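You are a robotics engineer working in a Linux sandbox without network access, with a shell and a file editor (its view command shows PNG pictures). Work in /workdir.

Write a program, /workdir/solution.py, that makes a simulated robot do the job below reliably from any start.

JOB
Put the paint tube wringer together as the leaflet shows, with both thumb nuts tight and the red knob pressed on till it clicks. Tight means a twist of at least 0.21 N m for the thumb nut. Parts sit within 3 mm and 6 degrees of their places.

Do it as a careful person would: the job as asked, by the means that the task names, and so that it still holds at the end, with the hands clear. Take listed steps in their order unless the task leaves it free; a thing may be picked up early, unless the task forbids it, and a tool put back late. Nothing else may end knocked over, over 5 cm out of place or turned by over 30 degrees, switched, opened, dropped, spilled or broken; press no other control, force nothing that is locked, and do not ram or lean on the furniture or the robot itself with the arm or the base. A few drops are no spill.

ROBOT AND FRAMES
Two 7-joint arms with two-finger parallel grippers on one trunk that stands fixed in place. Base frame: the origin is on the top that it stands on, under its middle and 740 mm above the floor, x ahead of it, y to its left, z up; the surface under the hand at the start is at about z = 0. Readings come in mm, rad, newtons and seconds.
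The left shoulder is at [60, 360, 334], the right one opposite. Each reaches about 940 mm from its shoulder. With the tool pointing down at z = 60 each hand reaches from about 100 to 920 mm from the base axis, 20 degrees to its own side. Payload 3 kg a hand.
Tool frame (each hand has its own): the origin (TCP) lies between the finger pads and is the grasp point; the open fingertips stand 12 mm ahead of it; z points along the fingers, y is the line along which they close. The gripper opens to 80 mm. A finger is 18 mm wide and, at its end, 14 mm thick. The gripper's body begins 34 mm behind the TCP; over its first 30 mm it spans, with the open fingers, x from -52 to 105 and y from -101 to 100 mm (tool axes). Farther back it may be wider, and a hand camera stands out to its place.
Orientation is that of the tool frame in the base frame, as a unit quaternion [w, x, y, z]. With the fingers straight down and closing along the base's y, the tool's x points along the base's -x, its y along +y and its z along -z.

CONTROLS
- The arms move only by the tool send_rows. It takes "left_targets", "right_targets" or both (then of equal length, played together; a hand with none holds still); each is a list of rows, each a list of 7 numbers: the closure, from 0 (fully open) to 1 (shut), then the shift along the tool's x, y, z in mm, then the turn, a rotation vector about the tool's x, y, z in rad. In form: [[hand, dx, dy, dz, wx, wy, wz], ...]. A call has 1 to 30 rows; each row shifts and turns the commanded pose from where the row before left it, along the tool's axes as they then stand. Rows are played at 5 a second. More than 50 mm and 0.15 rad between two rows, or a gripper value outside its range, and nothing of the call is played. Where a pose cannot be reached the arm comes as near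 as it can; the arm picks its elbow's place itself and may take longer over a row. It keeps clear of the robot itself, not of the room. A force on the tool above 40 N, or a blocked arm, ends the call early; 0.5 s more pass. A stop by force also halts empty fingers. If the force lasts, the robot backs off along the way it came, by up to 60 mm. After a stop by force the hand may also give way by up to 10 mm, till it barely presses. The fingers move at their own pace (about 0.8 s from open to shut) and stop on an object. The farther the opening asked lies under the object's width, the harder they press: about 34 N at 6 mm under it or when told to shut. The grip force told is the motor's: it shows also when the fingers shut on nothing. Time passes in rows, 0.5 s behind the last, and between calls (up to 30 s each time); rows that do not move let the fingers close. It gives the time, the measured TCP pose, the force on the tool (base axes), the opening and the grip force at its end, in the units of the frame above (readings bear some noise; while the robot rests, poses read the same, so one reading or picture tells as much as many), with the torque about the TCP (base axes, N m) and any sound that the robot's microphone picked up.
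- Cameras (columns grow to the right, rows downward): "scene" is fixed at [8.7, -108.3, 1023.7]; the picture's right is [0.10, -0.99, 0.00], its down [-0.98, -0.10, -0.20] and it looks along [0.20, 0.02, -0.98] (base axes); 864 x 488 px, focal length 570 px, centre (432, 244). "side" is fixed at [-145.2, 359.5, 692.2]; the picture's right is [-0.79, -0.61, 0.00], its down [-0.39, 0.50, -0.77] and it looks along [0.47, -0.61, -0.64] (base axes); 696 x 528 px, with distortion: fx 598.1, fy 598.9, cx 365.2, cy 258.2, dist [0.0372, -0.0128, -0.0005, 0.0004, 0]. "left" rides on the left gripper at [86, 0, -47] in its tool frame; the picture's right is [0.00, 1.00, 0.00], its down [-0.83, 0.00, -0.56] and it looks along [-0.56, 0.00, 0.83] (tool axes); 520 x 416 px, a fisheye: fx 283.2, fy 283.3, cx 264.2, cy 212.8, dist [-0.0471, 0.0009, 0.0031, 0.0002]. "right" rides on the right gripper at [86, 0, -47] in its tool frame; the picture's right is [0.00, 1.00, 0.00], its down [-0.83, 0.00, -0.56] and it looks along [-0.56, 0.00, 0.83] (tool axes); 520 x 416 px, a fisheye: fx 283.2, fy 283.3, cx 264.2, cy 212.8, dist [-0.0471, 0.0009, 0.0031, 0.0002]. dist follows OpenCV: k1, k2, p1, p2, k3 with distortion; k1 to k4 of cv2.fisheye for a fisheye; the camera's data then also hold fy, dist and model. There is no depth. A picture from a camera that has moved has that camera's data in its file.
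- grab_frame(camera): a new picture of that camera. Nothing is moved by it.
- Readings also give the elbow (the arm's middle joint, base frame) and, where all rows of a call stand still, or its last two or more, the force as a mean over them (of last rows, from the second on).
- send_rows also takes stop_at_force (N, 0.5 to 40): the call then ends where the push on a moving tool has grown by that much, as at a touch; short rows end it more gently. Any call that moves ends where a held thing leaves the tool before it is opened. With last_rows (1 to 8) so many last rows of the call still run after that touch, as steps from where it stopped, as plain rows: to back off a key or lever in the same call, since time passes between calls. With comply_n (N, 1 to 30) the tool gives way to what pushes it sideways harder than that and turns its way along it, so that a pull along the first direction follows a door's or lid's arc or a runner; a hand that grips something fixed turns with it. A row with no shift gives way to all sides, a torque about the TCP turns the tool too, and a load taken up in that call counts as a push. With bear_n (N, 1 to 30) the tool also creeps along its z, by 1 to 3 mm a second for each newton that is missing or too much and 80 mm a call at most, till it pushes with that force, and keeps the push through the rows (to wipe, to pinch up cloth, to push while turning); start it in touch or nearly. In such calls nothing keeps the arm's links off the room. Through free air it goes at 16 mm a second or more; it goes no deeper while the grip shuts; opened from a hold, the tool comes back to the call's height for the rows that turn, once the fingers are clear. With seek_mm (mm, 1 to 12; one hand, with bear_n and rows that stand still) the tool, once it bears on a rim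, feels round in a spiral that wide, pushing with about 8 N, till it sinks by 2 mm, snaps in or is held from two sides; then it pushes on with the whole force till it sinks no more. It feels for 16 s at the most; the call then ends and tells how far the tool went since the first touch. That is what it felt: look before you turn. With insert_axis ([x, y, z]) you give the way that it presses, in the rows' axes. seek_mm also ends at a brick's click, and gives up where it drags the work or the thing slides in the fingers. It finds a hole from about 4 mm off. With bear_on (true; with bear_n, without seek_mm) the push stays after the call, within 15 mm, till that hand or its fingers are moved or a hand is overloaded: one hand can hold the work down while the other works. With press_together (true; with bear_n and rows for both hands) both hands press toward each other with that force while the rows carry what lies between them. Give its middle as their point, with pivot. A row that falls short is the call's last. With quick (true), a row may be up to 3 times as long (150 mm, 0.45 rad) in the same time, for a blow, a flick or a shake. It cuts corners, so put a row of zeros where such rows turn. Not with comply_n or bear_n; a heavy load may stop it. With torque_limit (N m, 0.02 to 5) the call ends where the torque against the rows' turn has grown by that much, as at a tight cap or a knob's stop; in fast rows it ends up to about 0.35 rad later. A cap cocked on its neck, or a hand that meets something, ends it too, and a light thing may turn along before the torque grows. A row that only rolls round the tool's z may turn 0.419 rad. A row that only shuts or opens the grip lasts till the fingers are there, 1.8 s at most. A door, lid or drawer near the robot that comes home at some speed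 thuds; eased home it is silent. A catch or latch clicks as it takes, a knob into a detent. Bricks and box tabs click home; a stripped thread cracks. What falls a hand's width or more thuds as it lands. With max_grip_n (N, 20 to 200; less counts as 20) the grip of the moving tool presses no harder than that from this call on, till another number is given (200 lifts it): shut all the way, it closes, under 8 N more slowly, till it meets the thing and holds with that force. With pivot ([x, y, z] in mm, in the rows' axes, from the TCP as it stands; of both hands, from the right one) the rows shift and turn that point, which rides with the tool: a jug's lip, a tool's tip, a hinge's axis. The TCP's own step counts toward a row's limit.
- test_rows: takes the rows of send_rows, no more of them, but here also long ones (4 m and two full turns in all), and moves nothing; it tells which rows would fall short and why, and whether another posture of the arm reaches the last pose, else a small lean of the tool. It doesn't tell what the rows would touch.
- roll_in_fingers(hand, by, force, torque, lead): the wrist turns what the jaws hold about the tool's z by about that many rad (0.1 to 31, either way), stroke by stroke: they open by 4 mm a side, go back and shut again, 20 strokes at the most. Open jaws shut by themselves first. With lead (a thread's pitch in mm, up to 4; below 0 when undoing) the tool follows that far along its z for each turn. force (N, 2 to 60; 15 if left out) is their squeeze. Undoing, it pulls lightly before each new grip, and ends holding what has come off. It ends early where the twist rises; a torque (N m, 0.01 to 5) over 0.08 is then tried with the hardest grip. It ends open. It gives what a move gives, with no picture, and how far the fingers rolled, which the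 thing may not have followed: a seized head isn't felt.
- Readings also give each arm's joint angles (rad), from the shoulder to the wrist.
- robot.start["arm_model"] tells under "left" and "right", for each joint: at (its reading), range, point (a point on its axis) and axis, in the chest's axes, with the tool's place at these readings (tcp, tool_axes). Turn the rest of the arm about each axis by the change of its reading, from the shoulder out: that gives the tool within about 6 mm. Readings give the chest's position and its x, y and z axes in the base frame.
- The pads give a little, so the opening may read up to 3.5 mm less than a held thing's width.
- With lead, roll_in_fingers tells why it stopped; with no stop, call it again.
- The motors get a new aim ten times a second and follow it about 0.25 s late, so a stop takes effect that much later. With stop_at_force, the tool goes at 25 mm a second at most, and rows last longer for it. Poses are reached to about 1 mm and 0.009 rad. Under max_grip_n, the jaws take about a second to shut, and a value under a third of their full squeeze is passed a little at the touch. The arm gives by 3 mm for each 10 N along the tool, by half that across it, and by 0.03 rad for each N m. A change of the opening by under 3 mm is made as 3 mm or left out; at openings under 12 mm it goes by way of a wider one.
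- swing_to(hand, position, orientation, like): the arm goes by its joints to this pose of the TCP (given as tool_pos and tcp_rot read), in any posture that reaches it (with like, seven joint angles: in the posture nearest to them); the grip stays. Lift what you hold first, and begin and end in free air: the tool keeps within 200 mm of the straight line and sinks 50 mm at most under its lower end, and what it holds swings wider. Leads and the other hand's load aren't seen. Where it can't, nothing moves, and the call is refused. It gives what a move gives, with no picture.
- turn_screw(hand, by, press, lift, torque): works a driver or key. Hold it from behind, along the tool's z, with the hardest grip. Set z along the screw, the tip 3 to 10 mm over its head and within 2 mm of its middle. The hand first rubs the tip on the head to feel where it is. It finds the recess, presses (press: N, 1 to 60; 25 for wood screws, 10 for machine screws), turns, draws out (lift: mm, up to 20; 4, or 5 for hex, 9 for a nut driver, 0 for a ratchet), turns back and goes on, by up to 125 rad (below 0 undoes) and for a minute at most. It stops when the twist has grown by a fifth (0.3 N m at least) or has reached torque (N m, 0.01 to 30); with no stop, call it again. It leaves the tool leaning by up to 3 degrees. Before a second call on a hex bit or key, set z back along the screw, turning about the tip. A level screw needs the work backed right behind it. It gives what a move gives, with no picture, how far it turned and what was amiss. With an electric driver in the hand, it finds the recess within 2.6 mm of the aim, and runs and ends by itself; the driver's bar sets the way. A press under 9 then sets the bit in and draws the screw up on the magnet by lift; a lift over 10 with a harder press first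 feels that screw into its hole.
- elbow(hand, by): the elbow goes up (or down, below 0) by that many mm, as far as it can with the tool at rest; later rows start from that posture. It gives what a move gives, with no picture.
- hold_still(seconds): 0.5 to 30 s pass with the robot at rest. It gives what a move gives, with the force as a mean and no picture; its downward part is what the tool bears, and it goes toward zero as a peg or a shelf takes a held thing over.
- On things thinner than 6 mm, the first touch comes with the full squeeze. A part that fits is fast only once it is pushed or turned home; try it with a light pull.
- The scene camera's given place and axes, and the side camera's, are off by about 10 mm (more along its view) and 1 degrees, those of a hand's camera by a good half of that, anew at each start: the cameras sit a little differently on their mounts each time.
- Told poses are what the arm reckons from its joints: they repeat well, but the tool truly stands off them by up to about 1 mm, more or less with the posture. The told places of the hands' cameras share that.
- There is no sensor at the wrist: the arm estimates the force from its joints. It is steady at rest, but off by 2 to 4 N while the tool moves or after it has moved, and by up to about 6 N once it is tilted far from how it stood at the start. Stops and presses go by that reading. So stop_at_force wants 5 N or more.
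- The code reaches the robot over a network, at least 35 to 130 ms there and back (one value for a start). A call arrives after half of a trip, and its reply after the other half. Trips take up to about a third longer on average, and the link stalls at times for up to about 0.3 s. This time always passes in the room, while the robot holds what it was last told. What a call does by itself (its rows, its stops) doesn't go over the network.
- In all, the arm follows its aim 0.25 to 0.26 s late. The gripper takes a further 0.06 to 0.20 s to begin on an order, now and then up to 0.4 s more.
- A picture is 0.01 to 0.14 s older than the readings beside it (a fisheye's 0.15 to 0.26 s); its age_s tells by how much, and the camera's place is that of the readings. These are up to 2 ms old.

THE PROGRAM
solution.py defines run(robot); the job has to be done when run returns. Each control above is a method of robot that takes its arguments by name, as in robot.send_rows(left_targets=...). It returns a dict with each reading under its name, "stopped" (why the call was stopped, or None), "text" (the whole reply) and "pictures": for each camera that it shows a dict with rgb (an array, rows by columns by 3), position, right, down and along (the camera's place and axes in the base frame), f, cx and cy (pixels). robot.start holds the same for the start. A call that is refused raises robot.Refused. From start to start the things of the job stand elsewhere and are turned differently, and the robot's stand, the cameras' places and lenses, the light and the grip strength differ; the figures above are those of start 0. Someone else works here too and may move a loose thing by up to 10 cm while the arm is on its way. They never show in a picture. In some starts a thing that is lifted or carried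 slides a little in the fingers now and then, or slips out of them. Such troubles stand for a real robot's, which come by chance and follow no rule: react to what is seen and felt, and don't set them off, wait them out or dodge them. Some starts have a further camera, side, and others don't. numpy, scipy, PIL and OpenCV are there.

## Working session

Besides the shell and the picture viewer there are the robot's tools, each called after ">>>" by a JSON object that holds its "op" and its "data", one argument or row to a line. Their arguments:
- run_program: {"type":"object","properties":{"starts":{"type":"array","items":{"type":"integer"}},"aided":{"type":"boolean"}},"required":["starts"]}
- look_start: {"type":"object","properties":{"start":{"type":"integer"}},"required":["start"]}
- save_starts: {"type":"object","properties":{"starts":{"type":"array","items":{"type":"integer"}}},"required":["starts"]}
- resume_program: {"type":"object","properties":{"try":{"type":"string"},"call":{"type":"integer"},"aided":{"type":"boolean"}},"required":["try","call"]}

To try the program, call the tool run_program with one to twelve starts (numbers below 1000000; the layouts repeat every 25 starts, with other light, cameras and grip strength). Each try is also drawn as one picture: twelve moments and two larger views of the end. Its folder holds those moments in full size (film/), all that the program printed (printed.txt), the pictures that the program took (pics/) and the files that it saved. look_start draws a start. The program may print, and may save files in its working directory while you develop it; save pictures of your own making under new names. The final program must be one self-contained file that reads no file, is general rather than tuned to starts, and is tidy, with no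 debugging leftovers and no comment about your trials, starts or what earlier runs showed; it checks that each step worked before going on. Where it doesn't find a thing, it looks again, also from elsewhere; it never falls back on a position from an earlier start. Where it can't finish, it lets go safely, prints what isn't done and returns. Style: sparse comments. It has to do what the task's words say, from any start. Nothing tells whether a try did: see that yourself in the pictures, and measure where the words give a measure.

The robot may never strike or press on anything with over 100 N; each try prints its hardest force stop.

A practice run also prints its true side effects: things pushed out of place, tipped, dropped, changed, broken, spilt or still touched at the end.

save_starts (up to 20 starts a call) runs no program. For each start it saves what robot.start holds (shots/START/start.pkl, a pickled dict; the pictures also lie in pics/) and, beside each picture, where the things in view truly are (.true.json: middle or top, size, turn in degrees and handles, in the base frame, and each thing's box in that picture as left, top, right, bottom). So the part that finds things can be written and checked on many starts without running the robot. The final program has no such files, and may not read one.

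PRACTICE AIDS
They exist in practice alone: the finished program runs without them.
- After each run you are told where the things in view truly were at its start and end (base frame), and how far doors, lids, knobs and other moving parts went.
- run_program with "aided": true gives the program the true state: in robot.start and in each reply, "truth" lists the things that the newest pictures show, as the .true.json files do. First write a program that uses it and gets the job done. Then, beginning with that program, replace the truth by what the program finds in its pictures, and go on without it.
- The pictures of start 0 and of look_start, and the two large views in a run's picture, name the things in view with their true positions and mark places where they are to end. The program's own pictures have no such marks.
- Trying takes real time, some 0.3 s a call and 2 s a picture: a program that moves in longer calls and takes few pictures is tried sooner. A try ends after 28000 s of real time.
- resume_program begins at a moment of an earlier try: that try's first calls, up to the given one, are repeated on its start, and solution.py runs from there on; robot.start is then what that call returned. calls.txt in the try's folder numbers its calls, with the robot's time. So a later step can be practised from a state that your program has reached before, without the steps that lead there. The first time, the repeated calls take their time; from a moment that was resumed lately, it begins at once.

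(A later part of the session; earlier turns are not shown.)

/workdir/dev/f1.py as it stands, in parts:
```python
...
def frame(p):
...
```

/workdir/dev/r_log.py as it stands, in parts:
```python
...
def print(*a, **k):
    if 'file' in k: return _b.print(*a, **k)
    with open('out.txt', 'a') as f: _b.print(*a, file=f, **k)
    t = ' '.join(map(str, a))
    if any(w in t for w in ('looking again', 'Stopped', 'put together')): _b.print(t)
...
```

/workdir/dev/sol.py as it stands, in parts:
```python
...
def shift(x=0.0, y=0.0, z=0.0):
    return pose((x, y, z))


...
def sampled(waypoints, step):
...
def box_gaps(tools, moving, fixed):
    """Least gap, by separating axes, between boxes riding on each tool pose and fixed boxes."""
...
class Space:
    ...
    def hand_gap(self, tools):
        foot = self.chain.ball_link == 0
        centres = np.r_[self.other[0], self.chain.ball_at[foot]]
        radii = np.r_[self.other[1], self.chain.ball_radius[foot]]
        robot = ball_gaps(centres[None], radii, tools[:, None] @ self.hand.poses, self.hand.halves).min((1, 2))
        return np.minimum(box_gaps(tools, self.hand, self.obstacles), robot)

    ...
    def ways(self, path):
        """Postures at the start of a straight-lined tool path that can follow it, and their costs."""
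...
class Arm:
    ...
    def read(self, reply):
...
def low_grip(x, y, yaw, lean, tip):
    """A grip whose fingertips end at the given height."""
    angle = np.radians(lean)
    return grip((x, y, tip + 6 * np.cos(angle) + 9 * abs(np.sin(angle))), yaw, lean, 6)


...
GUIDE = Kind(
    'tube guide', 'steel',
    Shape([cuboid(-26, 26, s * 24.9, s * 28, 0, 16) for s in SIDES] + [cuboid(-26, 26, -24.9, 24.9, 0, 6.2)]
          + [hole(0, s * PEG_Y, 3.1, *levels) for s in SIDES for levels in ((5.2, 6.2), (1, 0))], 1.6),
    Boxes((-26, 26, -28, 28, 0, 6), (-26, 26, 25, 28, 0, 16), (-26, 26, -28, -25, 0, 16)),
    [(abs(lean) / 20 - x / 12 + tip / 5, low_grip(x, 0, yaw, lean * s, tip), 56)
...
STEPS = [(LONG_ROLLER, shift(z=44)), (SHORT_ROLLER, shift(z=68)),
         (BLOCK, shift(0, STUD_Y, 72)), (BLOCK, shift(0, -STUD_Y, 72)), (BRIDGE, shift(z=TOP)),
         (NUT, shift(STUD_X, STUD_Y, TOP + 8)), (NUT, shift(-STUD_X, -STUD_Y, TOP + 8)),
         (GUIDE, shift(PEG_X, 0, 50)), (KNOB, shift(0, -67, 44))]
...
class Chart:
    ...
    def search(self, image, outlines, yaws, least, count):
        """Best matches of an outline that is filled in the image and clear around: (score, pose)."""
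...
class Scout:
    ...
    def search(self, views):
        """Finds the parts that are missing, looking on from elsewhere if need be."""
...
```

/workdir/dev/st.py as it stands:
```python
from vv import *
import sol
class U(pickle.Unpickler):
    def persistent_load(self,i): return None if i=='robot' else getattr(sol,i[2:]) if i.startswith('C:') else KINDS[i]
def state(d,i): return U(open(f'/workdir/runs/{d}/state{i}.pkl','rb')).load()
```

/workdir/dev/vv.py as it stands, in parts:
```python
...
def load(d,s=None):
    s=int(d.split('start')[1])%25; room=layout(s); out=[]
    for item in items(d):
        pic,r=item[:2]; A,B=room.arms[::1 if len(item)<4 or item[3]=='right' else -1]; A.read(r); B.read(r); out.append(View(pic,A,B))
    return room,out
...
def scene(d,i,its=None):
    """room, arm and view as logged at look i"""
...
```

```bash
cd /workdir/dev; cat > p14.py <<'E'
from st import *
import time
job=state('032_start21',7); room=job.room; job.park=lambda a:None
part=[p for p in room.parts if p.kind is GUIDE][0]; seat=STEPS[7][1]
arm=room.arms[0]
print(arm.chain.foot, arm.chain.ball_at[arm.chain.ball_link==0])
space=room.space(arm,62,part)
for cost,hold,width in GUIDE.grips[::2]:
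    out=[]
    for extra,entry in GUIDE.entries:
        path=[room.frame@seat@o@hold for o in entry]
        poses=sampled(path,18)
        g=space.hand_gap(poses).min(); gb=box_gaps(poses,space.hand,space.obstacles).min()
        out.append((round(float(g),1),round(float(gb),1)))
    print(hold[:3,3].round(1),hold[:3,2].round(2),hold[:3,0].round(1),out)
E
python3 p14.py; python3 p1.py 21; python3 - <<'E'
import json,glob
for s in range(25):
    f=glob.glob(f'/workdir/shots/{s}/pics/*scene.true.json')
    if not f: continue
    t=json.load(open(f[0]))
    print(s, [ (k if not isinstance(k,dict) else k.get('name')) for k in (t if isinstance(t,list) else t.keys())][:3]); break
E
cat lay.py
```

```text
[  60.  -360.1    0. ] [[  62.5 -353.6   50. ]
 [  62.5 -353.6   72. ]
 [  62.5 -353.6   95. ]
 [  62.5 -353.6  118. ]]
[-5.  0. 14.] [ 0.  0. -1.] [-1.  0.  0.] [(-50.6, -22.7), (-48.5, -22.7), (-47.8, -22.7)]
[-5.4  0.  14.6] [ 0.07  0.   -1.  ] [-1.   0.  -0.1] [(-56.9, -27.1), (-55.0, -27.1), (-54.4, -27.1)]
[-5.8  0.  15.1] [ 0.14  0.   -0.99] [-1.   0.  -0.1] [(-62.4, -27.2), (-60.5, -27.2), (-59.9, -27.2)]
[-6.5  0.  15.8] [ 0.24  0.   -0.97] [-1.   0.  -0.2] [(-66.9, -28.7), (-65.3, -27.2), (-65.3, -27.2)]
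[-7.2  0.  16.5] [ 0.37  0.   -0.93] [-0.9  0.  -0.4] [(-68.9, -34.9), (-67.9, -31.9), (-67.1, -30.9)]
[-10.   0.  14.] [ 0.  0. -1.] [-1.  0.  0.] [(-54.0, -25.2), (-52.0, -25.2), (-51.3, -25.2)]
[-10.4   0.   14.6] [ 0.07  0.   -1.  ] [-1.   0.  -0.1] [(-59.9, -27.2), (-58.1, -27.2), (-57.6, -27.2)]
[-10.8   0.   15.1] [ 0.14  0.   -0.99] [-1.   0.  -0.1] [(-65.0, -28.3), (-63.5, -27.2), (-62.9, -27.2)]
[-11.5   0.   15.8] [ 0.24  0.   -0.97] [-1.   0.  -0.2] [(-69.0, -33.7), (-67.8, -30.7), (-67.8, -30.7)]
[-12.2   0.   16.5] [ 0.37  0.   -0.93] [-0.9  0.  -0.4] [(-70.1, -39.9), (-69.5, -36.9), (-68.9, -35.9)]
[-15.   0.  14.] [ 0.  0. -1.] [-1.  0.  0.] [(-57.3, -27.1), (-55.3, -27.1), (-54.7, -27.1)]
[-15.4   0.   14.6] [ 0.07  0.   -1.  ] [-1.   0.  -0.1] [(-62.6, -27.1), (-61.0, -27.1), (-60.4, -27.1)]
[-15.8   0.   15.1] [ 0.14  0.   -0.99] [-1.   0.  -0.1] [(-67.1, -32.9), (-65.9, -30.3), (-65.5, -29.3)]
[-16.5   0.   15.8] [ 0.24  0.   -0.97] [-1.   0.  -0.2] [(-70.2, -38.7), (-69.6, -35.7), (-69.6, -35.7)]
[-17.2   0.   16.5] [ 0.37  0.   -0.93] [-0.9  0.  -0.4] [(-70.5, -43.9), (-70.3, -41.9), (-69.9, -40.9)]
[-19.   0.  14.] [ 0.  0. -1.] [-1.  0.  0.] [(-59.7, -27.1), (-57.9, -27.1), (-57.3, -27.1)]
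[-19.4   0.   14.6] [ 0.07  0.   -1.  ] [-1.   0.  -0.1] [(-64.6, -28.5), (-63.1, -27.1), (-62.6, -27.1)]
[-19.8   0.   15.1] [ 0.14  0.   -0.99] [-1.   0.  -0.1] [(-68.4, -34.5), (-67.4, -33.6), (-67.1, -32.9)]
[-20.5   0.   15.8] [ 0.24  0.   -0.97] [-1.   0.  -0.2] [(-70.5, -42.7), (-70.3, -39.7), (-70.3, -39.7)]
[-21.2   0.   16.5] [ 0.37  0.   -0.93] [-0.9  0.  -0.4] [(-70.6, -44.2), (-70.5, -44.2), (-70.4, -44.2)]
[-5.  0. 14.] [ 0.  0. -1.] [ 1. -0.  0.] [(-8.1, -4.0), (-5.2, -4.0), (-5.2, -4.0)]
[-5.4  0.  14.6] [ 0.07 -0.   -1.  ] [ 1.  -0.   0.1] [(-11.6, -2.1), (-8.8, -2.1), (-8.6, -2.1)]
[-5.8  0.  15.1] [ 0.14 -0.   -0.99] [ 1.  -0.   0.1] [(-15.6, 0.5), (-12.8, 0.5), (-12.4, 0.5)]
[-6.5  0.  15.8] [ 0.24 -0.   -0.97] [ 1.  -0.   0.2] [(-22.5, 0.2), (-19.8, 3.1), (-19.1, 3.8)]
[-7.2  0.  16.5] [ 0.37 -0.   -0.93] [ 0.9 -0.   0.4] [(-32.6, -9.1), (-30.0, -6.1), (-29.3, -6.1)]
[-10.   0.  14.] [ 0.  0. -1.] [ 1. -0.  0.] [(-12.8, -2.0), (-10.0, -2.0), (-9.9, -2.0)]
[-10.4   0.   14.6] [ 0.07 -0.   -1.  ] [ 1.  -0.   0.1] [(-16.3, 1.7), (-13.5, 1.7), (-13.3, 1.7)]
[-10.8   0.   15.1] [ 0.14 -0.   -0.99] [ 1.  -0.   0.1] [(-20.2, 3.6), (-17.4, 5.5), (-17.1, 5.5)]
[-11.5   0.   15.8] [ 0.24 -0.   -0.97] [ 1.  -0.   0.2] [(-26.9, -4.7), (-24.3, -1.7), (-23.6, -1.0)]
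[-12.2   0.   16.5] [ 0.37 -0.   -0.93] [ 0.9 -0.   0.4] [(-36.9, -14.1), (-34.3, -11.1), (-33.6, -11.1)]
[-15.   0.  14.] [ 0.  0. -1.] [ 1. -0.  0.] [(-17.5, 3.0), (-14.7, 3.0), (-14.6, 3.0)]
[-15.4   0.   14.6] [ 0.07 -0.   -1.  ] [ 1.  -0.   0.1] [(-20.9, 3.8), (-18.2, 6.0), (-18.0, 6.0)]
[-15.8   0.   15.1] [ 0.14 -0.   -0.99] [ 1.  -0.   0.1] [(-24.8, -1.3), (-22.1, 1.7), (-21.7, 2.1)]
[-16.5   0.   15.8] [ 0.24 -0.   -0.97] [ 1.  -0.   0.2] [(-31.4, -9.5), (-28.7, -6.6), (-28.1, -5.9)]
[-17.2   0.   16.5] [ 0.37 -0.   -0.93] [ 0.9 -0.   0.4] [(-41.1, -19.1), (-38.6, -16.1), (-37.8, -16.1)]
[-19.   0.  14.] [ 0.  0. -1.] [ 1. -0.  0.] [(-21.2, 4.0), (-18.5, 6.0), (-18.4, 6.0)]
[-19.4   0.   14.6] [ 0.07 -0.   -1.  ] [ 1.  -0.   0.1] [(-24.6, -0.2), (-21.9, 2.8), (-21.7, 3.1)]
[-19.8   0.   15.1] [ 0.14 -0.   -0.99] [ 1.  -0.   0.1] [(-28.4, -5.3), (-25.7, -2.3), (-25.3, -1.9)]
[-20.5   0.   15.8] [ 0.24 -0.   -0.97] [ 1.  -0.   0.2] [(-34.8, -13.4), (-32.2, -10.5), (-31.6, -9.8)]
[-21.2   0.   16.5] [ 0.37 -0.   -0.93] [ 0.9 -0.   0.4] [(-44.3, -23.1), (-41.9, -20.1), (-41.1, -20.1)]
21 rol:11 | rol:- S4/- r~3+3 l~2+2 | blo:10 | blo:- S5/- r~4+3 l~5+3 | pla:6 | nut:9 | nut:- S7/- r~9+3 l~9+3 | gui:- S-/- r~5+1 | kno:7 30s
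0 ['time_s', 'things']
import json,glob,pickle,types
from sol import *
np.set_printoptions(precision=2,suppress=True,linewidth=200)
FR={0:(300,-150),1:(305,-355),2:(294,-246),3:(274,-264),4:(295,-343),5:(296.4,-249.5),6:(302,-372),7:(300,-176),8:(293,-245),9:(296,-360),10:(304,-240),11:(282,-406),12:(293,-351),13:(286,-266),14:(296,-246),15:(300,-359),16:(300,-349),17:(305,-360),18:(300,-230),19:(286,-330),20:(273,-247),21:(247,-405),22:(269,-145),23:(308,-354),24:(290,-384)}
KN={'long axle roller':LONG_ROLLER,'short axle roller':SHORT_ROLLER,'brass pressure block':BLOCK,'bridge plate':BRIDGE,'thumb nut':NUT,'tube guide':GUIDE,'red hand knob':KNOB}
def from_truth(t):
    k=KN[t['name']]; x,y,z=t['centre']
    if 'roller' in k.name: return k,shift(x,y,z)@spin(EZ,t['yaw'])@shift(y=9.5 if k is LONG_ROLLER else 0)
    if k is KNOB: return k,shift(x,y,z)@spin(EZ,t['yaw']-90)@shift(y=-1)
    return k,shift(x,y,z-t['size'][2]/2)@spin(EZ,t['yaw']-90)
def things(s):
    th={}
    for f in glob.glob(f'/workdir/shots/{s%25}/pics/*.true.json'):
        for t in json.load(open(f))['things']: th[(t['name'],tuple(t['centre']))]=t
    return list(th.values())
def layout(s):
    d=pickle.load(open(f'/workdir/shots/{s}/start.pkl','rb')); rb=types.SimpleNamespace(start=d)
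    arms=[Arm(rb,'right'),Arm(rb,'left')]; room=Room(arms)
    room.frame=shift(260 if s==21 else 310,-350 if s==24 else min((-150,-250,-350,-400),key=lambda y:abs(y-FR[s][1]))); room.span=(-80,740,-780 if s in(0,7,22) else -880 if FR[s][1]>-300 else -980,200)
    room.leaflet=shift(480,-330); room.surveyed=True
    for t in things(s):
        if t['name'] in KN:
            k,p=from_truth(t); room.parts.append(Part(k,p))
            if k is KNOB: room.chock=p
            if k is SHORT_ROLLER: room.cradle=p@shift(28)
        elif t['name']=='wringer leaflet': room.leaflet=shift(*t['centre'][:2])@spin(EZ,t['yaw']+90)@shift(-96)
    return room
def park(arm):
    T=shift(400,250,400)@HAND_DOWN if arm.side=='left' else shift(330,-600,330)@spin(EZ,-40)@HAND_DOWN
    q=arm.chain.postures(T); arm.q=q[np.argmin(np.abs(q[:,2])+np.abs(q[:,4]))]; arm.tool=T
```

```bash
cd /workdir; cat dev/r_s.py | head -50; cat dev/s.py | head -40
```

```text
def _abort(self, views): raise SystemExit('abort')
Job.search = _abort
from vv import *
import sys
d=sys.argv[1]; its=items(d); ims=[]
for i in sys.argv[2:]:
    i=int(i); room,A,v=scene(d,i,its)
    th=[(FRAME_SHAPE,room.frame)]+[(p.kind.shape,v.tool@A.in_hand if p is A.held else p.place) for p in room.parts]
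    im=overlay(v,th,int(520*1.5),(0,0,520,416)); cv2.putText(im,str(i),(5,25),0,.8,(255,255,0),2); ims.append(im)
cam.save('a',cam.grid(ims,2))
```

```bash
cd /workdir/dev; cat > p15.py <<'E'
from st import *
job=state('032_start21',7); room=job.room; job.park=lambda a:None
part=[p for p in room.parts if p.kind is GUIDE][0]; seat=STEPS[7][1]
for arm in room.arms:
  space=room.space(arm,9,part)
  for y in (26.5,-26.5):
    for x in (-5,-10,-15,-19):
      for lean in (-8,-4,0,4,8,14):
       for tip in (7.5,):
        hold=low_grip(x,y,180,-lean,tip)
        out=[]
        for extra,entry in GUIDE.entries:
            path=[room.frame@seat@o@hold for o in entry]
            poses=sampled(path,18)
            g=space.hand_gap(poses).min(); gb=box_gaps(poses,space.hand,space.obstacles).min()
            q,c=space.ways(path) if g>-3 else ([],[])
            out.append((round(float(g),1),round(float(gb),1),len(q),len(q) and round(float(min(c)),1)))
        if max(o[0] for o in out)>-4: print(arm.side,x,y,lean,out)
E
python3 p15.py; ls -la self.pkl; grep -l self.pkl *.py
```

```text
right -5 -26.5 0 [(-3.0, -3.0, 0, 0), (-3.0, -3.0, 0, 0), (-3.0, -3.0, 0, 0)]
right -5 -26.5 4 [(-0.2, -0.2, 2, 6.4), (-0.2, -0.2, 3, 5.8), (-0.2, -0.2, 3, 5.4)]
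right -5 -26.5 8 [(-2.4, 1.6, 0, 0), (0.0, 1.6, 0, 0), (0.4, 1.6, 0, 0)]
right -10 -26.5 -4 [(-1.5, -1.5, 0, 0), (-1.5, -1.5, 0, 0), (-1.5, -1.5, 4, 8.4)]
right -10 -26.5 0 [(-0.4, 0.2, 0, 0), (0.2, 0.2, 0, 0), (0.2, 0.2, 0, 0)]
right -10 -26.5 4 [(-3.3, 1.3, 0, 0), (-0.9, 1.3, 0, 0), (-0.7, 1.3, 0, 0)]
right -10 -26.5 8 [(-6.4, 2.3, 0, 0), (-4.0, 2.3, 0, 0), (-3.6, 2.3, 0, 0)]
right -15 -26.5 -8 [(-1.2, -1.2, 1, 9.2), (-1.2, -1.2, 6, 7.1), (-1.2, -1.2, 36, 1.9)]
right -15 -26.5 -4 [(-1.3, 0.3, 0, 0), (0.3, 0.3, 0, 0), (0.3, 0.3, 0, 0)]
right -15 -26.5 0 [(-4.5, 3.0, 0, 0), (-2.1, 3.0, 0, 0), (-1.8, 3.0, 0, 0)]
right -19 -26.5 -8 [(-1.0, -0.2, 0, 0), (-0.2, -0.2, 1, 9.7), (-0.2, -0.2, 20, 2.7)]
right -19 -26.5 -4 [(-4.5, 3.4, 0, 0), (-2.1, 3.4, 0, 0), (-1.7, 3.4, 0, 0)]
-rw-r--r-- 1 agent agent 214964 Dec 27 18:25 self.pkl
p3.py
p5.py
```

```bash
cd /workdir/dev; cat p3.py p5.py; cat r_p.py r_probe.py | head -80
```

```text
from lay import *
import re,collections
out=pickle.load(open('/workdir/runs/007_start5/probe.pkl','rb'))
room=layout(5); R,L=room.arms; park(L)
C=collections.Counter(); D=[]
for side,q,rq,w,W,t in out:
    A=R if side=='right' else L; ch=A.chain
    m=re.search(r'\(row (\d+): ([^;]*);',t)
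    why=m.group(2) if m else t[:40]; k=int(m.group(1)) if m else 31
    C[side,why,'early' if k<=2 else '']+=1
    if k<=2 or 'joint' in why: continue
    k=min(k,30); P=[between(W[0],W[1],f) for f in np.linspace(.1,1,10)]+[between(W[1],W[2],f) for f in np.linspace(.1,1,10)]+W[3:k+1]
    qq=ch.follow(q[None],P)[0,-1]
    D.append((side,qq,qq if A is R else rq,w,W[k],m is not None))
pickle.dump(D,open('self.pkl','wb'))
print(C)
rows=collections.defaultdict(list)
for side,qq,rq,w,T,hit in D:
    A=R if side=='right' else L; ch=A.chain; hand=HAND_BODY+finger_boxes(w)
    b=R.chain.balls(R.chain.links(rq)); rad=ch.ball_radius; own_b=ch.balls(ch.links(qq))
    hg=ball_gaps(b[None,ch.trunk],rad[ch.trunk],(T@hand.poses)[None],hand.halves)[0]
    own=np.linalg.norm(own_b[ch.far,None]-b[None,ch.trunk],axis=-1)-rad[ch.far,None]-rad[ch.trunk]
    i,j=np.unravel_index(hg.argmin(),hg.shape); a,bb=np.unravel_index(own.argmin(),own.shape)
    az=np.degrees(np.arctan2(T[1,3]+360,T[0,3]-60))
    if own.min()+25<hg.min(): rows[side,'own',int(ch.far[a]),int(bb),hit].append(own.min())
    else: rows[side,'hand','f%d'%(w>50) if j>=7 else int(j),int(i),hit].append(hg.min())
for k in sorted(rows,key=str):
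    if len(rows[k])>2: print(k,len(rows[k]),np.percentile(rows[k],[0,25,50,75,100]).round())
from lay import *
import cam
D=pickle.load(open('self.pkl','rb'))
g=np.array(list(product(*[np.linspace(-1,1,9)]*3))); g=g[(np.abs(g)==1).any(1)]
im=np.full((1000,1600,3),255,np.uint8)
cols={0:(255,0,0),4:(0,160,0),6:(0,0,255),7:(0,0,0)}
for side,qq,rq,w,T,hit in D:
    hand=HAND_BODY+finger_boxes(w); P=np.concatenate([carry(T@p,g*h) for p,h in zip(hand.poses,hand.halves)])-[60,-360,0]
    k=np.repeat(np.arange(len(hand.halves)),len(g)); r=np.hypot(P[:,0],P[:,1]); r2=r+np.maximum(P[:,2]-140,0)*0.7; i=r2.argmin()
    az=np.degrees(np.arctan2(P[i,1],P[i,0])); c=cols.get(min(k[i],7),(255,0,0))
    cv2.circle(im,(int(800+az*6),int(480-(r[i]-60)*7)),3,c,-1 if hit else 1)
    cv2.circle(im,(int(100+P[i,2]*5),int(980-(r[i]-60)*7)),3,c,-1 if hit else 1)
for r in range(60,130,10):
    for y0 in (480,980):
        cv2.line(im,(0,y0-(r-60)*7),(1600,y0-(r-60)*7),(200,200,200)); cv2.putText(im,str(r),(0,y0-(r-60)*7),0,.5,(0,0,0))
for a in range(-120,121,30): cv2.putText(im,str(a),(800+a*6,495),0,.5,(0,0,0))
for z in range(0,300,20): cv2.putText(im,str(z),(100+z*5,995),0,.5,(0,0,0))
cam.save('a',im)

import pickle
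def run(robot):
    np.set_printoptions(suppress=True, precision=2, linewidth=200)
    st = pickle.load(open('/workdir/shots/2/start.pkl', 'rb'))
    class RB: start = st
    arm = Arm(RB, 'right'); arm.robot = robot; arm.closure = 1.0; arm.read(robot.hold_still(seconds=0.5))
    def go(q, like=True):
        T = arm.chain.forward(q); x, y, z, w = Rotation.from_matrix(T[:3, :3]).as_quat().tolist()
        t0 = arm.reply['clock']
        try:
            arm.read(robot.swing_to(hand='right', position=T[:3, 3].tolist(), orientation=[w, x, y, z], **(dict(like=q.tolist()) if like else {})))
            print('ok', T[:3, 3].round(), 'tilt', round(np.degrees(np.arccos(-T[2, 2]))), 'dq', arm.q - q, round(arm.reply['clock'] - t0, 1)); return True
        except robot.Refused as e:
            print('NO', T[:3, 3].round(), 'tilt', round(np.degrees(np.arccos(-T[2, 2]))), q)
    g = np.array([0.6886663404660003, -0.01921707636974357, -0.10032467797307024, 2.694048740034836, -0.9633955212548635, 0.36801350279397854, 0.4812161474337353])
    q0 = arm.q
    arm.move(shift(z=150) @ arm.tool); print(arm.q)
    q1 = arm.q
    if go(q1 + 0.7 * (g - q0)): go(q1)
    home = np.array([0, -0.3, 0, 2.2, 0, 1.24, 0])
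    for n in (1, 2, 4, 8):
        q1 = arm.q
        if all(go(q1 + (k + 1) / n * (home - q1)) for k in range(n)): break
    for j, d in ((6, 1.5), (6, -2.5), (0, -1.0), (4, 0.5), (4, 1.0), (5, -0.5), (5, -1.0), (5, -1.5), (2, .8)):
        q = home.copy(); q[j] += d; print(j, d, end=' ')
        if go(q): go(home)

import sys, pickle, re
sys.path.insert(0,'/workdir/dev')
def goto(room,arm,q,rnd):
    sp=room.space(arm); way=sp.route(arm.q,q,rnd)
    if way is None: print('no route'); return False
    for w in way: arm.swing(w)
    return True
def gaps(A,R,q):
    ch=A.chain; hand=HAND_BODY+finger_boxes(A.width); links=ch.links(q); T=links[:,7]@ch.tool
    b=ch.balls(links) if A is R else np.broadcast_to(R.chain.balls(R.chain.links(R.q)),(len(q),len(ch.ball_radius),3))
    tr=ch.trunk
    hg=ball_gaps(b[:,tr],ch.ball_radius[tr],T[:,None]@hand.poses,hand.halves).min((1,2))
    own=(np.linalg.norm(ch.balls(links)[:,ch.far,None]-b[:,None,tr],axis=-1)-ch.ball_radius[ch.far,None]-ch.ball_radius[tr]).min((1,2))
    return np.minimum(hg,own+25)
def probe(robot,room,A,R,rnd,out,count,azr):
    n=0
    while n<count:
        az=rnd.uniform(*azr); r=rnd.uniform(190,260); lean=rnd.uniform(0,55)
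        T=shift(60,-360)@spin(EZ,az)@shift(r,0,rnd.uniform(110,150))@spin(EY,lean)@spin(EZ,rnd.choice([0,0,90,180,180,270])+rnd.uniform(-20,20))@HAND_DOWN
        sp=room.space(A); q,c=sp.ways([T,shift(z=-80)@T])
        if not len(q) or sp.hand_gap(T[None])[0]<20: continue
        q=q[np.argmin(c+rnd.random(len(c))*2)]
        if gaps(A,R,q[None])[0]<55: continue
        try:
            if not goto(room,A,q,rnd): continue
        except robot.Refused as e:
            print('refused',e); continue
        n+=1; A.open_to(rnd.choice([30,30,78])); m=0
        for k in range(150):
            d=np.array([60,-360,0])-A.tool[:3,3]; d[2]=0; d=d/np.linalg.norm(d)*170+rnd.normal(size=3)*[35,35,0]
            z=rnd.choice([14,14,25,50,80,120,160])
            rot=Rotation.from_rotvec(rnd.normal(size=3)*0.15).as_matrix()@A.tool[:3,:3]
            P0=pose([*A.tool[:2,3],z],rot); u=d/np.linalg.norm(d)
            P=[between(A.tool,P0,f) for f in np.linspace(0.1,1,10)]+[shift(*(u*t))@P0 for t in np.arange(0,200,6)]
            tr=A.chain.follow(A.q[None],P)[0]; g=gaps(A,R,tr); mg=A.chain.margin(tr)
            i=np.argmax(g<58); j=np.argmax(g<15)
            if i<11 or j==0 or mg[:j].min()<0.01: continue
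            P1=P[i]; W=[A.tool,P0,P1]+[shift(*(u*2.0*t))@P1 for t in range(1,29)]
            rows=[]
            for a,b in zip(W,W[1:]):
                st=inverse(a)@b; rows.append([A.closure,*st[:3,3].tolist(),*rotvec(st[:3,:3]).tolist()])
            t=robot.test_rows(**{A.side+'_targets':rows})['text']
            out.append((A.side,A.q,R.q,A.width,W,t)); m+=1
            if m>=22: break
def run(robot):
    import lay
    lr=lay.layout(5); R,L=Arm(robot,'right'),Arm(robot,'left'); room=Room([R,L]); rnd=np.random.default_rng(1)
    room.frame=lr.frame; room.leaflet=lr.leaflet; room.right_edge=-880
    L.move(shift(z=70)@L.tool, shift(400,250,400)@HAND_DOWN,speed=200)
    out=[]
    probe(robot,room,R,R,rnd,out,26,(-100,100))
    lay.park(lr.arms[0]); goto(room,R,lr.arms[0].q,rnd)
```

```bash
cd /workdir/dev; python3 p5.py
```

```text
(no output)
```

View /workdir/out/a.png

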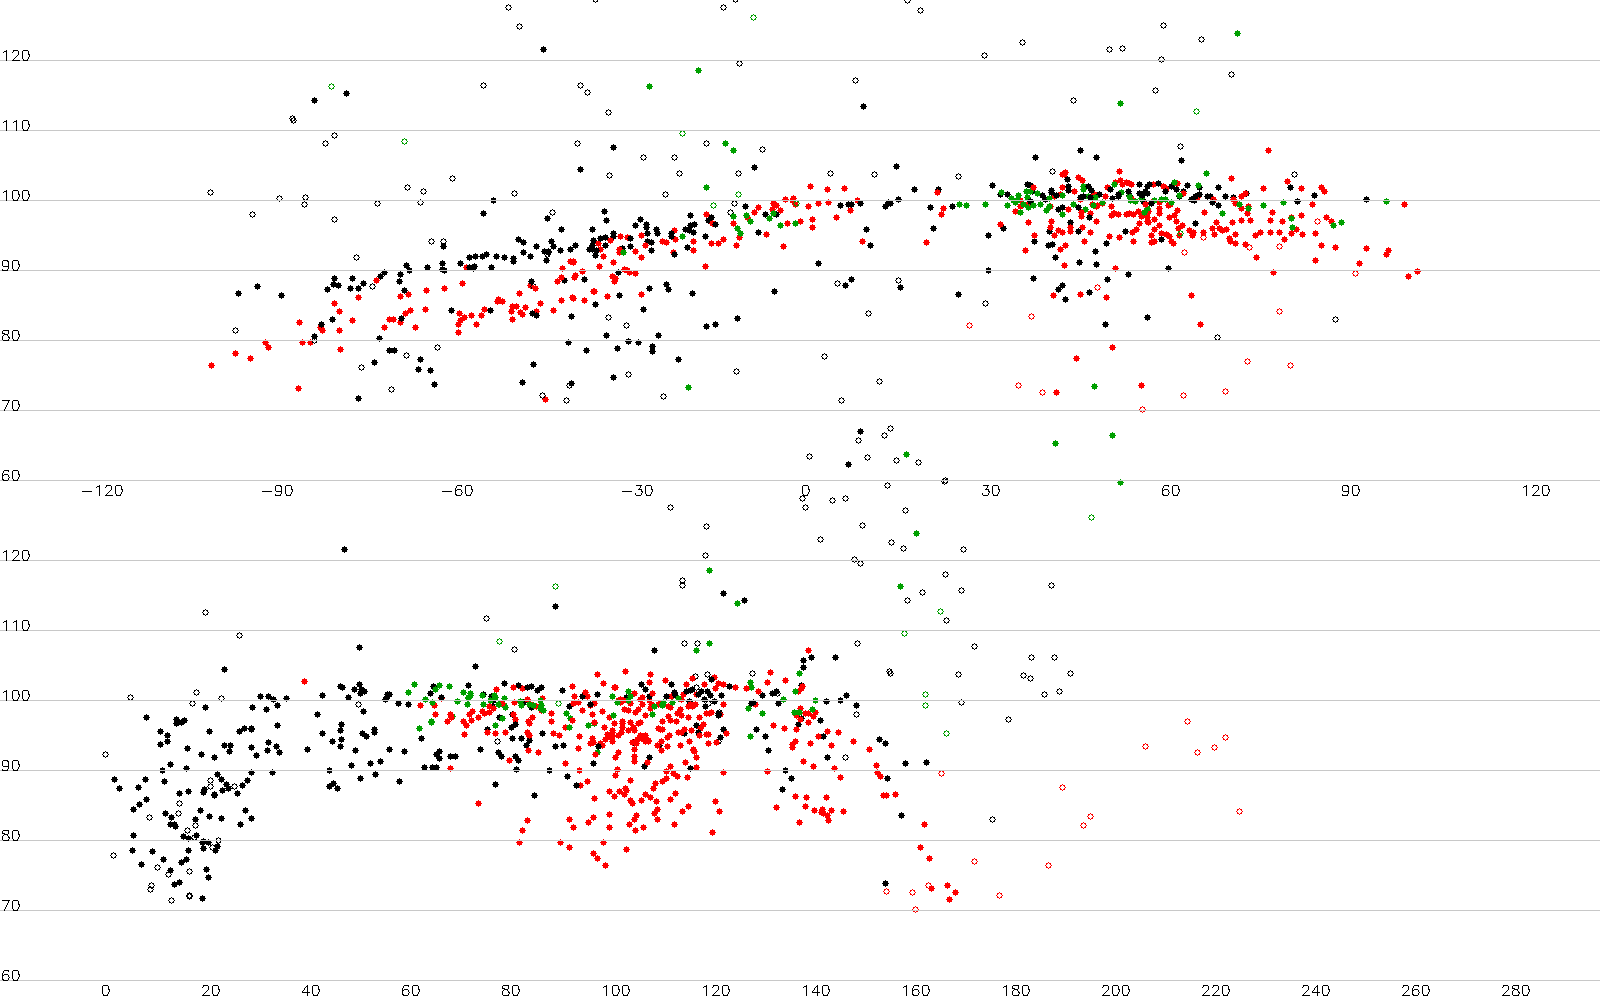

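```bash
cd /workdir/dev; cat > p15.py <<'E'
from st import *
job=state('032_start21',7); room=job.room; job.park=lambda a:None
part=[p for p in room.parts if p.kind is GUIDE][0]; seat=STEPS[7][1]
ent=[[shift(-12,0,24),shift(z=12),shift(z=d)] for d in (0,4)]+[[shift(-12,0,24),shift(-8,0,19),shift(z=12),shift(z=4)]]
for arm in room.arms:
 for y,w in ((-26.5,3),(0,56)):
    space=room.space(arm,w+6,part)
    for x in (-5,-10,-13,-16,-19,-22):
      for lean in (-16,-12,-8,-4,0,4):
       for tip in (7.5,10):
        hold=low_grip(x,y,180,-lean,tip)
        out=[]
        for entry in ent:
            path=[room.frame@seat@o@hold for o in entry]
            poses=sampled(path,18)
            g=space.hand_gap(poses).min(); gb=box_gaps(poses,space.hand,space.obstacles).min()
            q,c=space.ways(path) if g>0 else ([],[])
            out.append((round(float(g),1),round(float(gb),1),len(q),len(q) and round(float(min(c)),1)))
        if max(o[2] for o in out)>0: print(arm.side,x,y,lean,tip,out)
E
python3 p15.py
```

```text
right -10 -26.5 4 7.5 [(0.4, 1.3, 0, 0), (0.4, 4.8, 2, 6.9), (0.4, 4.8, 2, 6.9)]
right -10 -26.5 4 10 [(0.9, 3.8, 0, 0), (0.9, 4.8, 1, 5.9), (0.9, 4.8, 1, 5.9)]
right -16 -26.5 -8 7.5 [(-1.2, -1.2, 0, 0), (1.4, 1.4, 6, 5.5), (1.4, 1.4, 6, 5.4)]
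right -16 -26.5 -8 10 [(1.2, 1.2, 1, 7.9), (1.8, 1.8, 1, 7.9), (1.8, 1.8, 1, 7.6)]
right -19 -26.5 -12 7.5 [(-2.9, -2.9, 0, 0), (1.0, 1.0, 48, 0.8), (1.0, 1.0, 48, 0.8)]
right -19 -26.5 -12 10 [(-0.4, -0.4, 0, 0), (1.5, 1.5, 46, 1.0), (1.5, 1.5, 46, 1.1)]
right -19 -26.5 -8 7.5 [(-0.2, -0.2, 0, 0), (2.8, 2.8, 1, 7.5), (2.8, 2.8, 1, 7.3)]
right -22 -26.5 -16 10 [(-2.4, -2.4, 0, 0), (1.2, 1.2, 32, 1.7), (1.2, 1.2, 32, 1.7)]
right -22 -26.5 -12 7.5 [(-0.9, -0.9, 0, 0), (1.1, 1.1, 48, 0.9), (1.1, 1.1, 48, 1.0)]
right -22 -26.5 -12 10 [(-0.4, -0.4, 0, 0), (3.6, 3.6, 48, 1.3), (3.6, 3.6, 48, 1.3)]
right -22 0 -16 10 [(-2.4, -2.4, 0, 0), (0.3, 1.2, 36, 1.6), (0.3, 1.2, 36, 1.6)]
```

```bash
cd /workdir; python3 - <<'E'
import glob,re
for f in sorted(glob.glob('runs/0*/log.txt')):
    L=open(f).read().split('\n')
    for i,l in enumerate(L):
        if 'left the tool' in l:
            m=re.search(r'tool_pos: (\[[^\]]*\])',l)
            w=[re.search(r'gripper_width: ([\d.]+)',x) for x in L[max(0,i-8):i]]; w=[x[1] for x in w if x]
            print(f.split('/')[1], L[i-1].split()[:2], m and m[1], w[-1:] )
E
ls runs | wc -l; ls runs | sed -n '20,200p' | tr '\n' ' '; grep -n "looking again" -B6 runs/032_start14/out.txt | cut -c1-200
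```

```text
016_start2 ['171', 'swing_to'] [312.8, 571.8, 419.9] ['80.0']
028_start12 ['174', 'swing_to'] [301.0, -526.6, 200.2] ['16.3']
029_start12 ['148', 'send_rows'] [158.0, -611.2, 53.8] ['16.3']
030_start10 ['243', 'swing_to'] [364.8, -342.8, 149.8] ['51.2']
030_start10 ['293', 'send_rows'] [380.6, -362.7, 60.3] ['51.5']
030_start9 ['68', 'swing_to'] [227.5, -411.0, 94.0] ['27.4']
030_start9 ['223', 'swing_to'] [383.1, -607.3, 197.4] ['16.3']
032_start14 ['69', 'swing_to'] [202.6, -209.0, 147.5] ['55.6']
032_start21 ['358', 'swing_to'] [217.9, -634.9, 70.5] ['51.4']
032_start4 ['293', 'swing_to'] [249.6, -554.7, 143.2] ['51.5']
032_start4 ['345', 'send_rows'] [310.6, -352.3, 129.5] ['51.2']
62
021_start20 022_start20 023_start20 024_start20 025_start20 026_start20 027_start0 027_start1 027_start10 027_start11 027_start12 027_start13 027_start3 027_start4 027_start6 027_start7 027_start8 027_start9 028_start0 028_start12 029_start1 029_start11 029_start12 030_start10 030_start11 030_start7 030_start9 031_start10 031_start11 031_start13 031_start16 031_start18 031_start21 031_start6 031_start9 032_start14 032_start16 032_start2 032_start21 032_start3 032_start4 032_start5 032_start8 11-thumb nut [(0.99, 304.0, -505.0)]
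12-thumb nut [(0.94, 310.0, -583.0)]
13-[step 0 call 45 cpu 33] hemmed tube guide 19.4 16.4
14-#10 tube guide right shift 16.4 at 113.9
15-  above: 0.93 [ 0.69  0.25 -0.01  0.   -0.   -0.  ]
16-#11   down: 0.84 [-0.02 -0.37 -0.1   0.   -0.   -0.  ]
17:R the right arm was stopped: stopped (right hand): the held thing left the tool; the commanded pose is now the measured one; looking again
--
101-#62   in hand: 0.94/0.95 [0.  0.6 0.4] [0.1 0.2 0.1]  frame: 0.64 [ 0.4 -0.3  0.7]
102-#63   in hand: 0.93/0.93 [0.1 0.8 0.5] [0.2 0.1 0.1]  frame: 0.67 [-0.1 -0.2  0.5]
103-  in: False [-0.2  0.4  0.1] [-1.4  0.1  8.5]
104-#64   seated: 0.76 1 [-0.   0.2  0.6] 0.8
105-[step 8 call 470 cpu 123] #65 red knob right direct 3.3 at 1182.7
106-  above: 0.64 [ 1.4  -0.61 -0.02  0.   -0.   -0.07]
107:the red knob is not where it was; looking again
```

```bash
cd /workdir; sed -n '/step 8/,$p' runs/032_start8/out.txt | cut -c1-260; grep -n "knob" runs/032_start8/out.txt | head -8 | cut -c1-200
```

```text
[step 8 call 530 cpu 126] #72 red knob right shift 14.4 at 1134.1
  above: 0.62 [ 1.49  1.5  -0.01 -0.    0.    0.02]
#73   down: 0.45 [-1.45 -0.    0.63  0.    0.   -0.01]
#74   in hand: 0.70/0.69  in hand: 0.70/0.71 [ 0.4 -0.3  0.2] [-0.  -0.2  0.1]  put down [0.5 0.1 1.4] [375.   4.  23.]
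#75   lies: 0.61 [-1.89  0.42  0.09 -0.    0.   -0.07]
the red knob may not lie as it was put down; looking again
[recover call 564] #76 #77 #78 red knob [(0.77, 373.0, 2.0), (0.75, 373.0, 2.0), (0.54, 374.0, -4.0)]
#79 #80 #81   examined [0.74, 0.73, 0.49, 0.43, 0.34]
#82 red knob right direct 3.3 at 1226.8
  above: 0.71 [ 0.06  0.7  -0.09 -0.   -0.    0.03]
#83   down: 0.59 [-0.03  0.04 -0.77 -0.   -0.   -0.01]
#84   in hand: 0.79/0.79  in hand: 0.79/0.79 [-0.1  0.2 -0. ] [-0.  -0.5  0. ]  frame: 0.93 [ 0.2 -0.1  0. ]
#85   in hand: 0.72/0.71  in hand: 0.72/0.82 [-0.9  0.4  2.3] [  0.  -30.2  -0. ]  frame: 0.00 [-0.  0. -0.]
  the right hand cannot reach its pose
#86   in hand: 0.71/0.80  in hand: 0.80/0.80 [-0.   0.2 -0.4] [ 0.1 -1.5 -0.2]#87   in hand: 0.76/0.78  in hand: 0.76/0.77 [ 0.1  0.2 -0.2] [ 0.1 -1.1 -0.1]  frame: 0.94 [ 0.1 -0.4  0.5]
#88   in hand: 0.77/0.75  in hand: 0.77/0.84 [-6.9  2.8 15.1] [ -0.7 -25.3   1.5]  frame: 0.00 [-0.  0. -0.]
  the right hand cannot reach its pose
#89   in hand: 0.52/0.79  in hand: 0.79/0.79 [-0.1  0.1  0.1] [-0.1 -0.5  0.2]#90   in hand: 0.79/0.79  in hand: 0.79/0.79 [-0.1  0.2  0. ] [-0.1 -0.8  0.3]  frame: 0.88 [ 0.  -0.1  0. ]
#91   in hand: 0.70/0.75  in hand: 0.75/0.81 [-5.5  1.3 11.2] [ -0.3 -26.6   0.7]  frame: 0.00 [-0.  0. -0.]
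  the right hand cannot reach its pose
the right hand cannot reach its pose; looking again
[recover call 646] R #92   in hand: 0.58/0.79  in hand: 0.79/0.79 [-0.8  0.1  0.9] [-0.3 -0.8  0.7]  put down [0.4 0.9 7.1] [400. -96.  16.]
#93   lies: 0.49 [-0.86  2.43  2.48  0.    0.3  -0.3 ]
#94 #95 #96 red knob [(0.69, 408.0, -86.0), (0.58, 411.0, -83.0), (0.58, 413.0, -88.0)]
#97 #98 #99   examined [0.44, 0.5, 0.52, 0.65, 0.41]
#100 red knob right direct 3.3 at 1396.7
  above: 0.73 [ 0.49  0.02  0.4   0.    0.   -0.  ]
#101   down: 0.51 [ 0.59 -0.49  0.53  0.    0.   -0.  ]
#102   in hand: 0.72/0.73  in hand: 0.72/0.77 [-1.6 -0.  -1.9] [ -0.2 -26.   -0.2]  frame: 0.69 [-0.2  2.   1. ]
#103   in hand: 0.72/0.76  in hand: 0.72/0.75 [-1.8 -0.2 -2.3] [ -0.2 -26.5  -0.1]  frame: 0.75 [-0.2  0.4  1.1]
  touch: [ -0.4 -15.8   0.3] [ 1.3 -1.  -1.9]
  press: [  0.9 -14.7   4.3] [ 1.8 -9.8  3.9] False : [[1.0, 0.0, 0.0001], [0.0, 1.0, -0.0001], [-0.0001, 0.0001, 1.0]]
  press: [ 1.1 -6.4  8.8] [ 1.  -3.9 -1.1] False stopped in row 10 (right hand): it sank and bears again, or is held from two sides; the commanded pose is now the measured one
  press: [ 2.5 -3.6 12.3] [ 0.6 -2.4  0.1] False stopped in row 10 (right hand): it sank and bears again, or is held from two sides; the commanded pose is now the measured one
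  the red knob does not click
#104   in hand: 0.67/0.70  in hand: 0.67/0.70 [-1.6 -0.8 -1.8] [ -0.2 -26.6  -0.2]#105   in hand: 0.75/0.76  in hand: 0.75/0.76 [-1.7 -0.  -2.3] [ -0.2 -26.6  -0.2]  frame: 0.73 [-0.2  0.6  0.5]
#106   in hand: 0.75/0.76  in hand: 0.75/0.80 [-0.3 -0.   0.4] [-0. -7. -0.]  frame: 0.73 [0.  0.6 0.5]
  the right hand was stopped: stopped in row 11 (right hand): the force on the tool passed its limit at 40 N (the readings are from after the stop); the commanded pose is now the measured one
#107   in hand: 0.73/0.74  in hand: 0.73/0.79 [-1.7 -0.2 -2.1] [ -0.  -25.9  -0. ]#108   in hand: 0.75/0.76  in hand: 0.75/0.74 [-1.6 -0.2 -2.3] [  0.  -25.8   0.1]  frame: 0.84 [ 0.3 -0.2  0.8]
#109   in hand: 0.73/0.78  in hand: 0.73/0.76 [-1.5 -0.1 -2.3] [  0.1 -26.    0.2]  frame: 0.78 [0.  0.7 0.7]
  touch: [  0.7 -16.   -0.2] [ 0.  -0.9 -2.4]
  press: [-3.  -5.9 -5.9] [ 0.4 -0.5 -1.2] False stops so far: 1, the hardest at 40 N | stopped in row 10 (right hand): it sank and bears again, or is held from two sides; the commanded pose is now the measured one
  press: [-4.6 -6.1 -6.2] [ 1.2 -1.3 -1.6] False stops so far: 1, the hardest at 40 N | stopped in row 10 (right hand): it sank and bears again, or is held from two sides; the commanded pose is now the measured one
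  press: [-3.8 -5.9 -5.3] [-0.5 -1.7 -2.6] False stops so far: 1, the hardest at 40 N | stopped in row 10 (right hand): it sank and bears again, or is held from two sides; the commanded pose is now the measured one
  the red knob does not click
the red knob does not click; looking again
[recover call 752] #110   in hand: 0.70/0.75  in hand: 0.75/0.76 [ 0.1 -0.2 -0.1] [-0.1 -3.1 -0.1]  put down [ 0.1 -0.3  1.8] [ 375. -421.   23.]
#111   lies: 0.63 [-0.17  0.83  0.09 -0.   -0.    0.06]
#112 #113 #114 red knob [(0.75, 377.0, -423.0), (0.74, 377.0, -423.0), (0.69, 383.0, -434.0)]
#115 #116 #117   examined [0.7, 0.73, 0.47, 0.45, 0.38]
#118 red knob right direct 1.8 at 1605.0
  above: 0.67 [-0.6  -0.68  0.08  0.   -0.   -0.01]
#119   down: 0.57 [ 0.6   0.74  2.82  0.   -0.   -0.01]
R #120   in hand: 0.76/0.78  in hand: 0.76/0.79 [ 0.2 -0.5  0.1] [ 0.1 -0.6 -0.2]  frame: 0.89 [-0.1 -0.1  0. ]
#121   in hand: 0.70/0.73  in hand: 0.70/0.80 [-2.3  1.1  6. ] [  0.1 -27.8  -0.3]  frame: 0.00 [-0.  0. -0.]
  the right hand cannot reach its pose
#122   in hand: 0.55/0.82 [ 0.3 -0.6 -0.1] [ 0.1 -1.3 -0.2]#123   in hand: 0.78/0.78  in hand: 0.78/0.79 [ 0.5 -0.5 -0.4] [ 0.1 -1.4 -0.2]  frame: 0.97 [-0.  -0.3  0.6]
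#124   in hand: 0.69/0.77  in hand: 0.77/0.84 [-5.3  1.8 11.7] [ -0.4 -26.5   0.9]  frame: 0.00 [-0.  0. -0.]
  the right hand cannot reach its pose
#125   in hand: 0.50/0.80  in hand: 0.80/0.80 [ 0.2 -0.7 -0.1] [ 0.1 -1.6 -0.2]#126   in hand: 0.77/0.78  in hand: 0.77/0.78 [ 0.4 -0.6 -0.3] [ 0.2 -1.5 -0.4]  frame: 0.92 [ 0.1 -0.4  0.2]
#127   in hand: 0.77/0.77  in hand: 0.77/0.84 [-7.6  2.2 15.8] [ -0.3 -25.6   0.6]  frame: 0.00 [-0.  0. -0.]
  the right hand cannot reach its pose
the right hand cannot reach its pose; looking again
[recover call 851] #128   in hand: 0.45/0.73  in hand: 0.73/0.74 [-0.4 -0.9  0.7] [-0.2 -1.4  0.5]  put down [-0.2 -0.1  4.3] [ 375. -421.   16.]
#129   lies: 0.80 [ 3.07 -0.53 -0.18 -0.   -0.05  0.09]
#130 #131 #132 #133 red knob right direct 1.1 at 1722.0
  above: 0.85 [ 0.19 -0.13  0.22  0.   -0.    0.  ]
#134   down: 0.50 [-0.45  0.19  1.51 -0.01  0.   -0.  ]
#135   in hand: 0.81/0.81 [ 0.2  0.5 -0.4] [ 0.  -0.7 -0. ]  frame: 0.90 [ 0.1 -0.5  0.1]
#136   in hand: 0.75/0.76  in hand: 0.75/0.90 [-1.9  1.4  6.2] [ -0.3 -27.8   0.6]  frame: 0.00 [-0.  0. -0.]
  the right hand cannot reach its pose
#137   in hand: 0.56/0.83 [ 0.5  0.6 -0.7] [-0.  -1.8  0.1]#138   in hand: 0.80/0.81 [ 0.6  0.7 -0.8] [ 0.  -1.5 -0. ]  frame: 0.93 [ 0.2 -0.2  0.6]
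#139   in hand: 0.75/0.77  in hand: 0.75/0.87 [-9.4 -0.1 17.3] [ -0.6 -25.7   1.2]  frame: 0.00 [-0.  0. -0.]
  the right hand cannot reach its pose
#140   in hand: 0.51/0.83 [ 0.4  0.7 -0.6] [-0.  -1.9  0.1]#141   in hand: 0.81/0.83 [ 0.5  0.5 -0.8] [ 0.1 -1.7 -0.1]  frame: 0.95 [-0.  -0.3  0.5]
#142   in hand: 0.80/0.80 [ 1.2  0.6 -0.9] [-0.  -1.5  0.1]  frame: 0.00 [-0.  0. -0.]
  touch: [  0.4 -12.1   0.8] [ 1.7 -1.1 -0.2]
< snap @942>   press: [0.7 1.2 2.4] [ 0.5  0.1 -0.7] True heard: snap | stops so far: 1, the hardest at 40 N | stopped in row 10 (right hand): it sank and bears again, or is held from two sides; the commanded pose is now the measured one
#143   seated: 0.86 1 [ 0.1 -1.2 -0.8] 0.3
The wringer is put together.
6:red knob [(0.7, 362.0, -133.0), (0.63, 365.0, -144.0)]
13:[step 0 call 48 cpu 58] hemmed red knob 14.5 []
103:[step 8 call 530 cpu 126] #72 red knob right shift 14.4 at 1134.1
108:the red knob may not lie as it was put down; looking again
109:[recover call 564] #76 #77 #78 red knob [(0.77, 373.0, 2.0), (0.75, 373.0, 2.0), (0.54, 374.0, -4.0)]
111:#82 red knob right direct 3.3 at 1226.8
126:#94 #95 #96 red knob [(0.69, 408.0, -86.0), (0.58, 411.0, -83.0), (0.58, 413.0, -88.0)]
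128:#100 red knob right direct 3.3 at 1396.7
```

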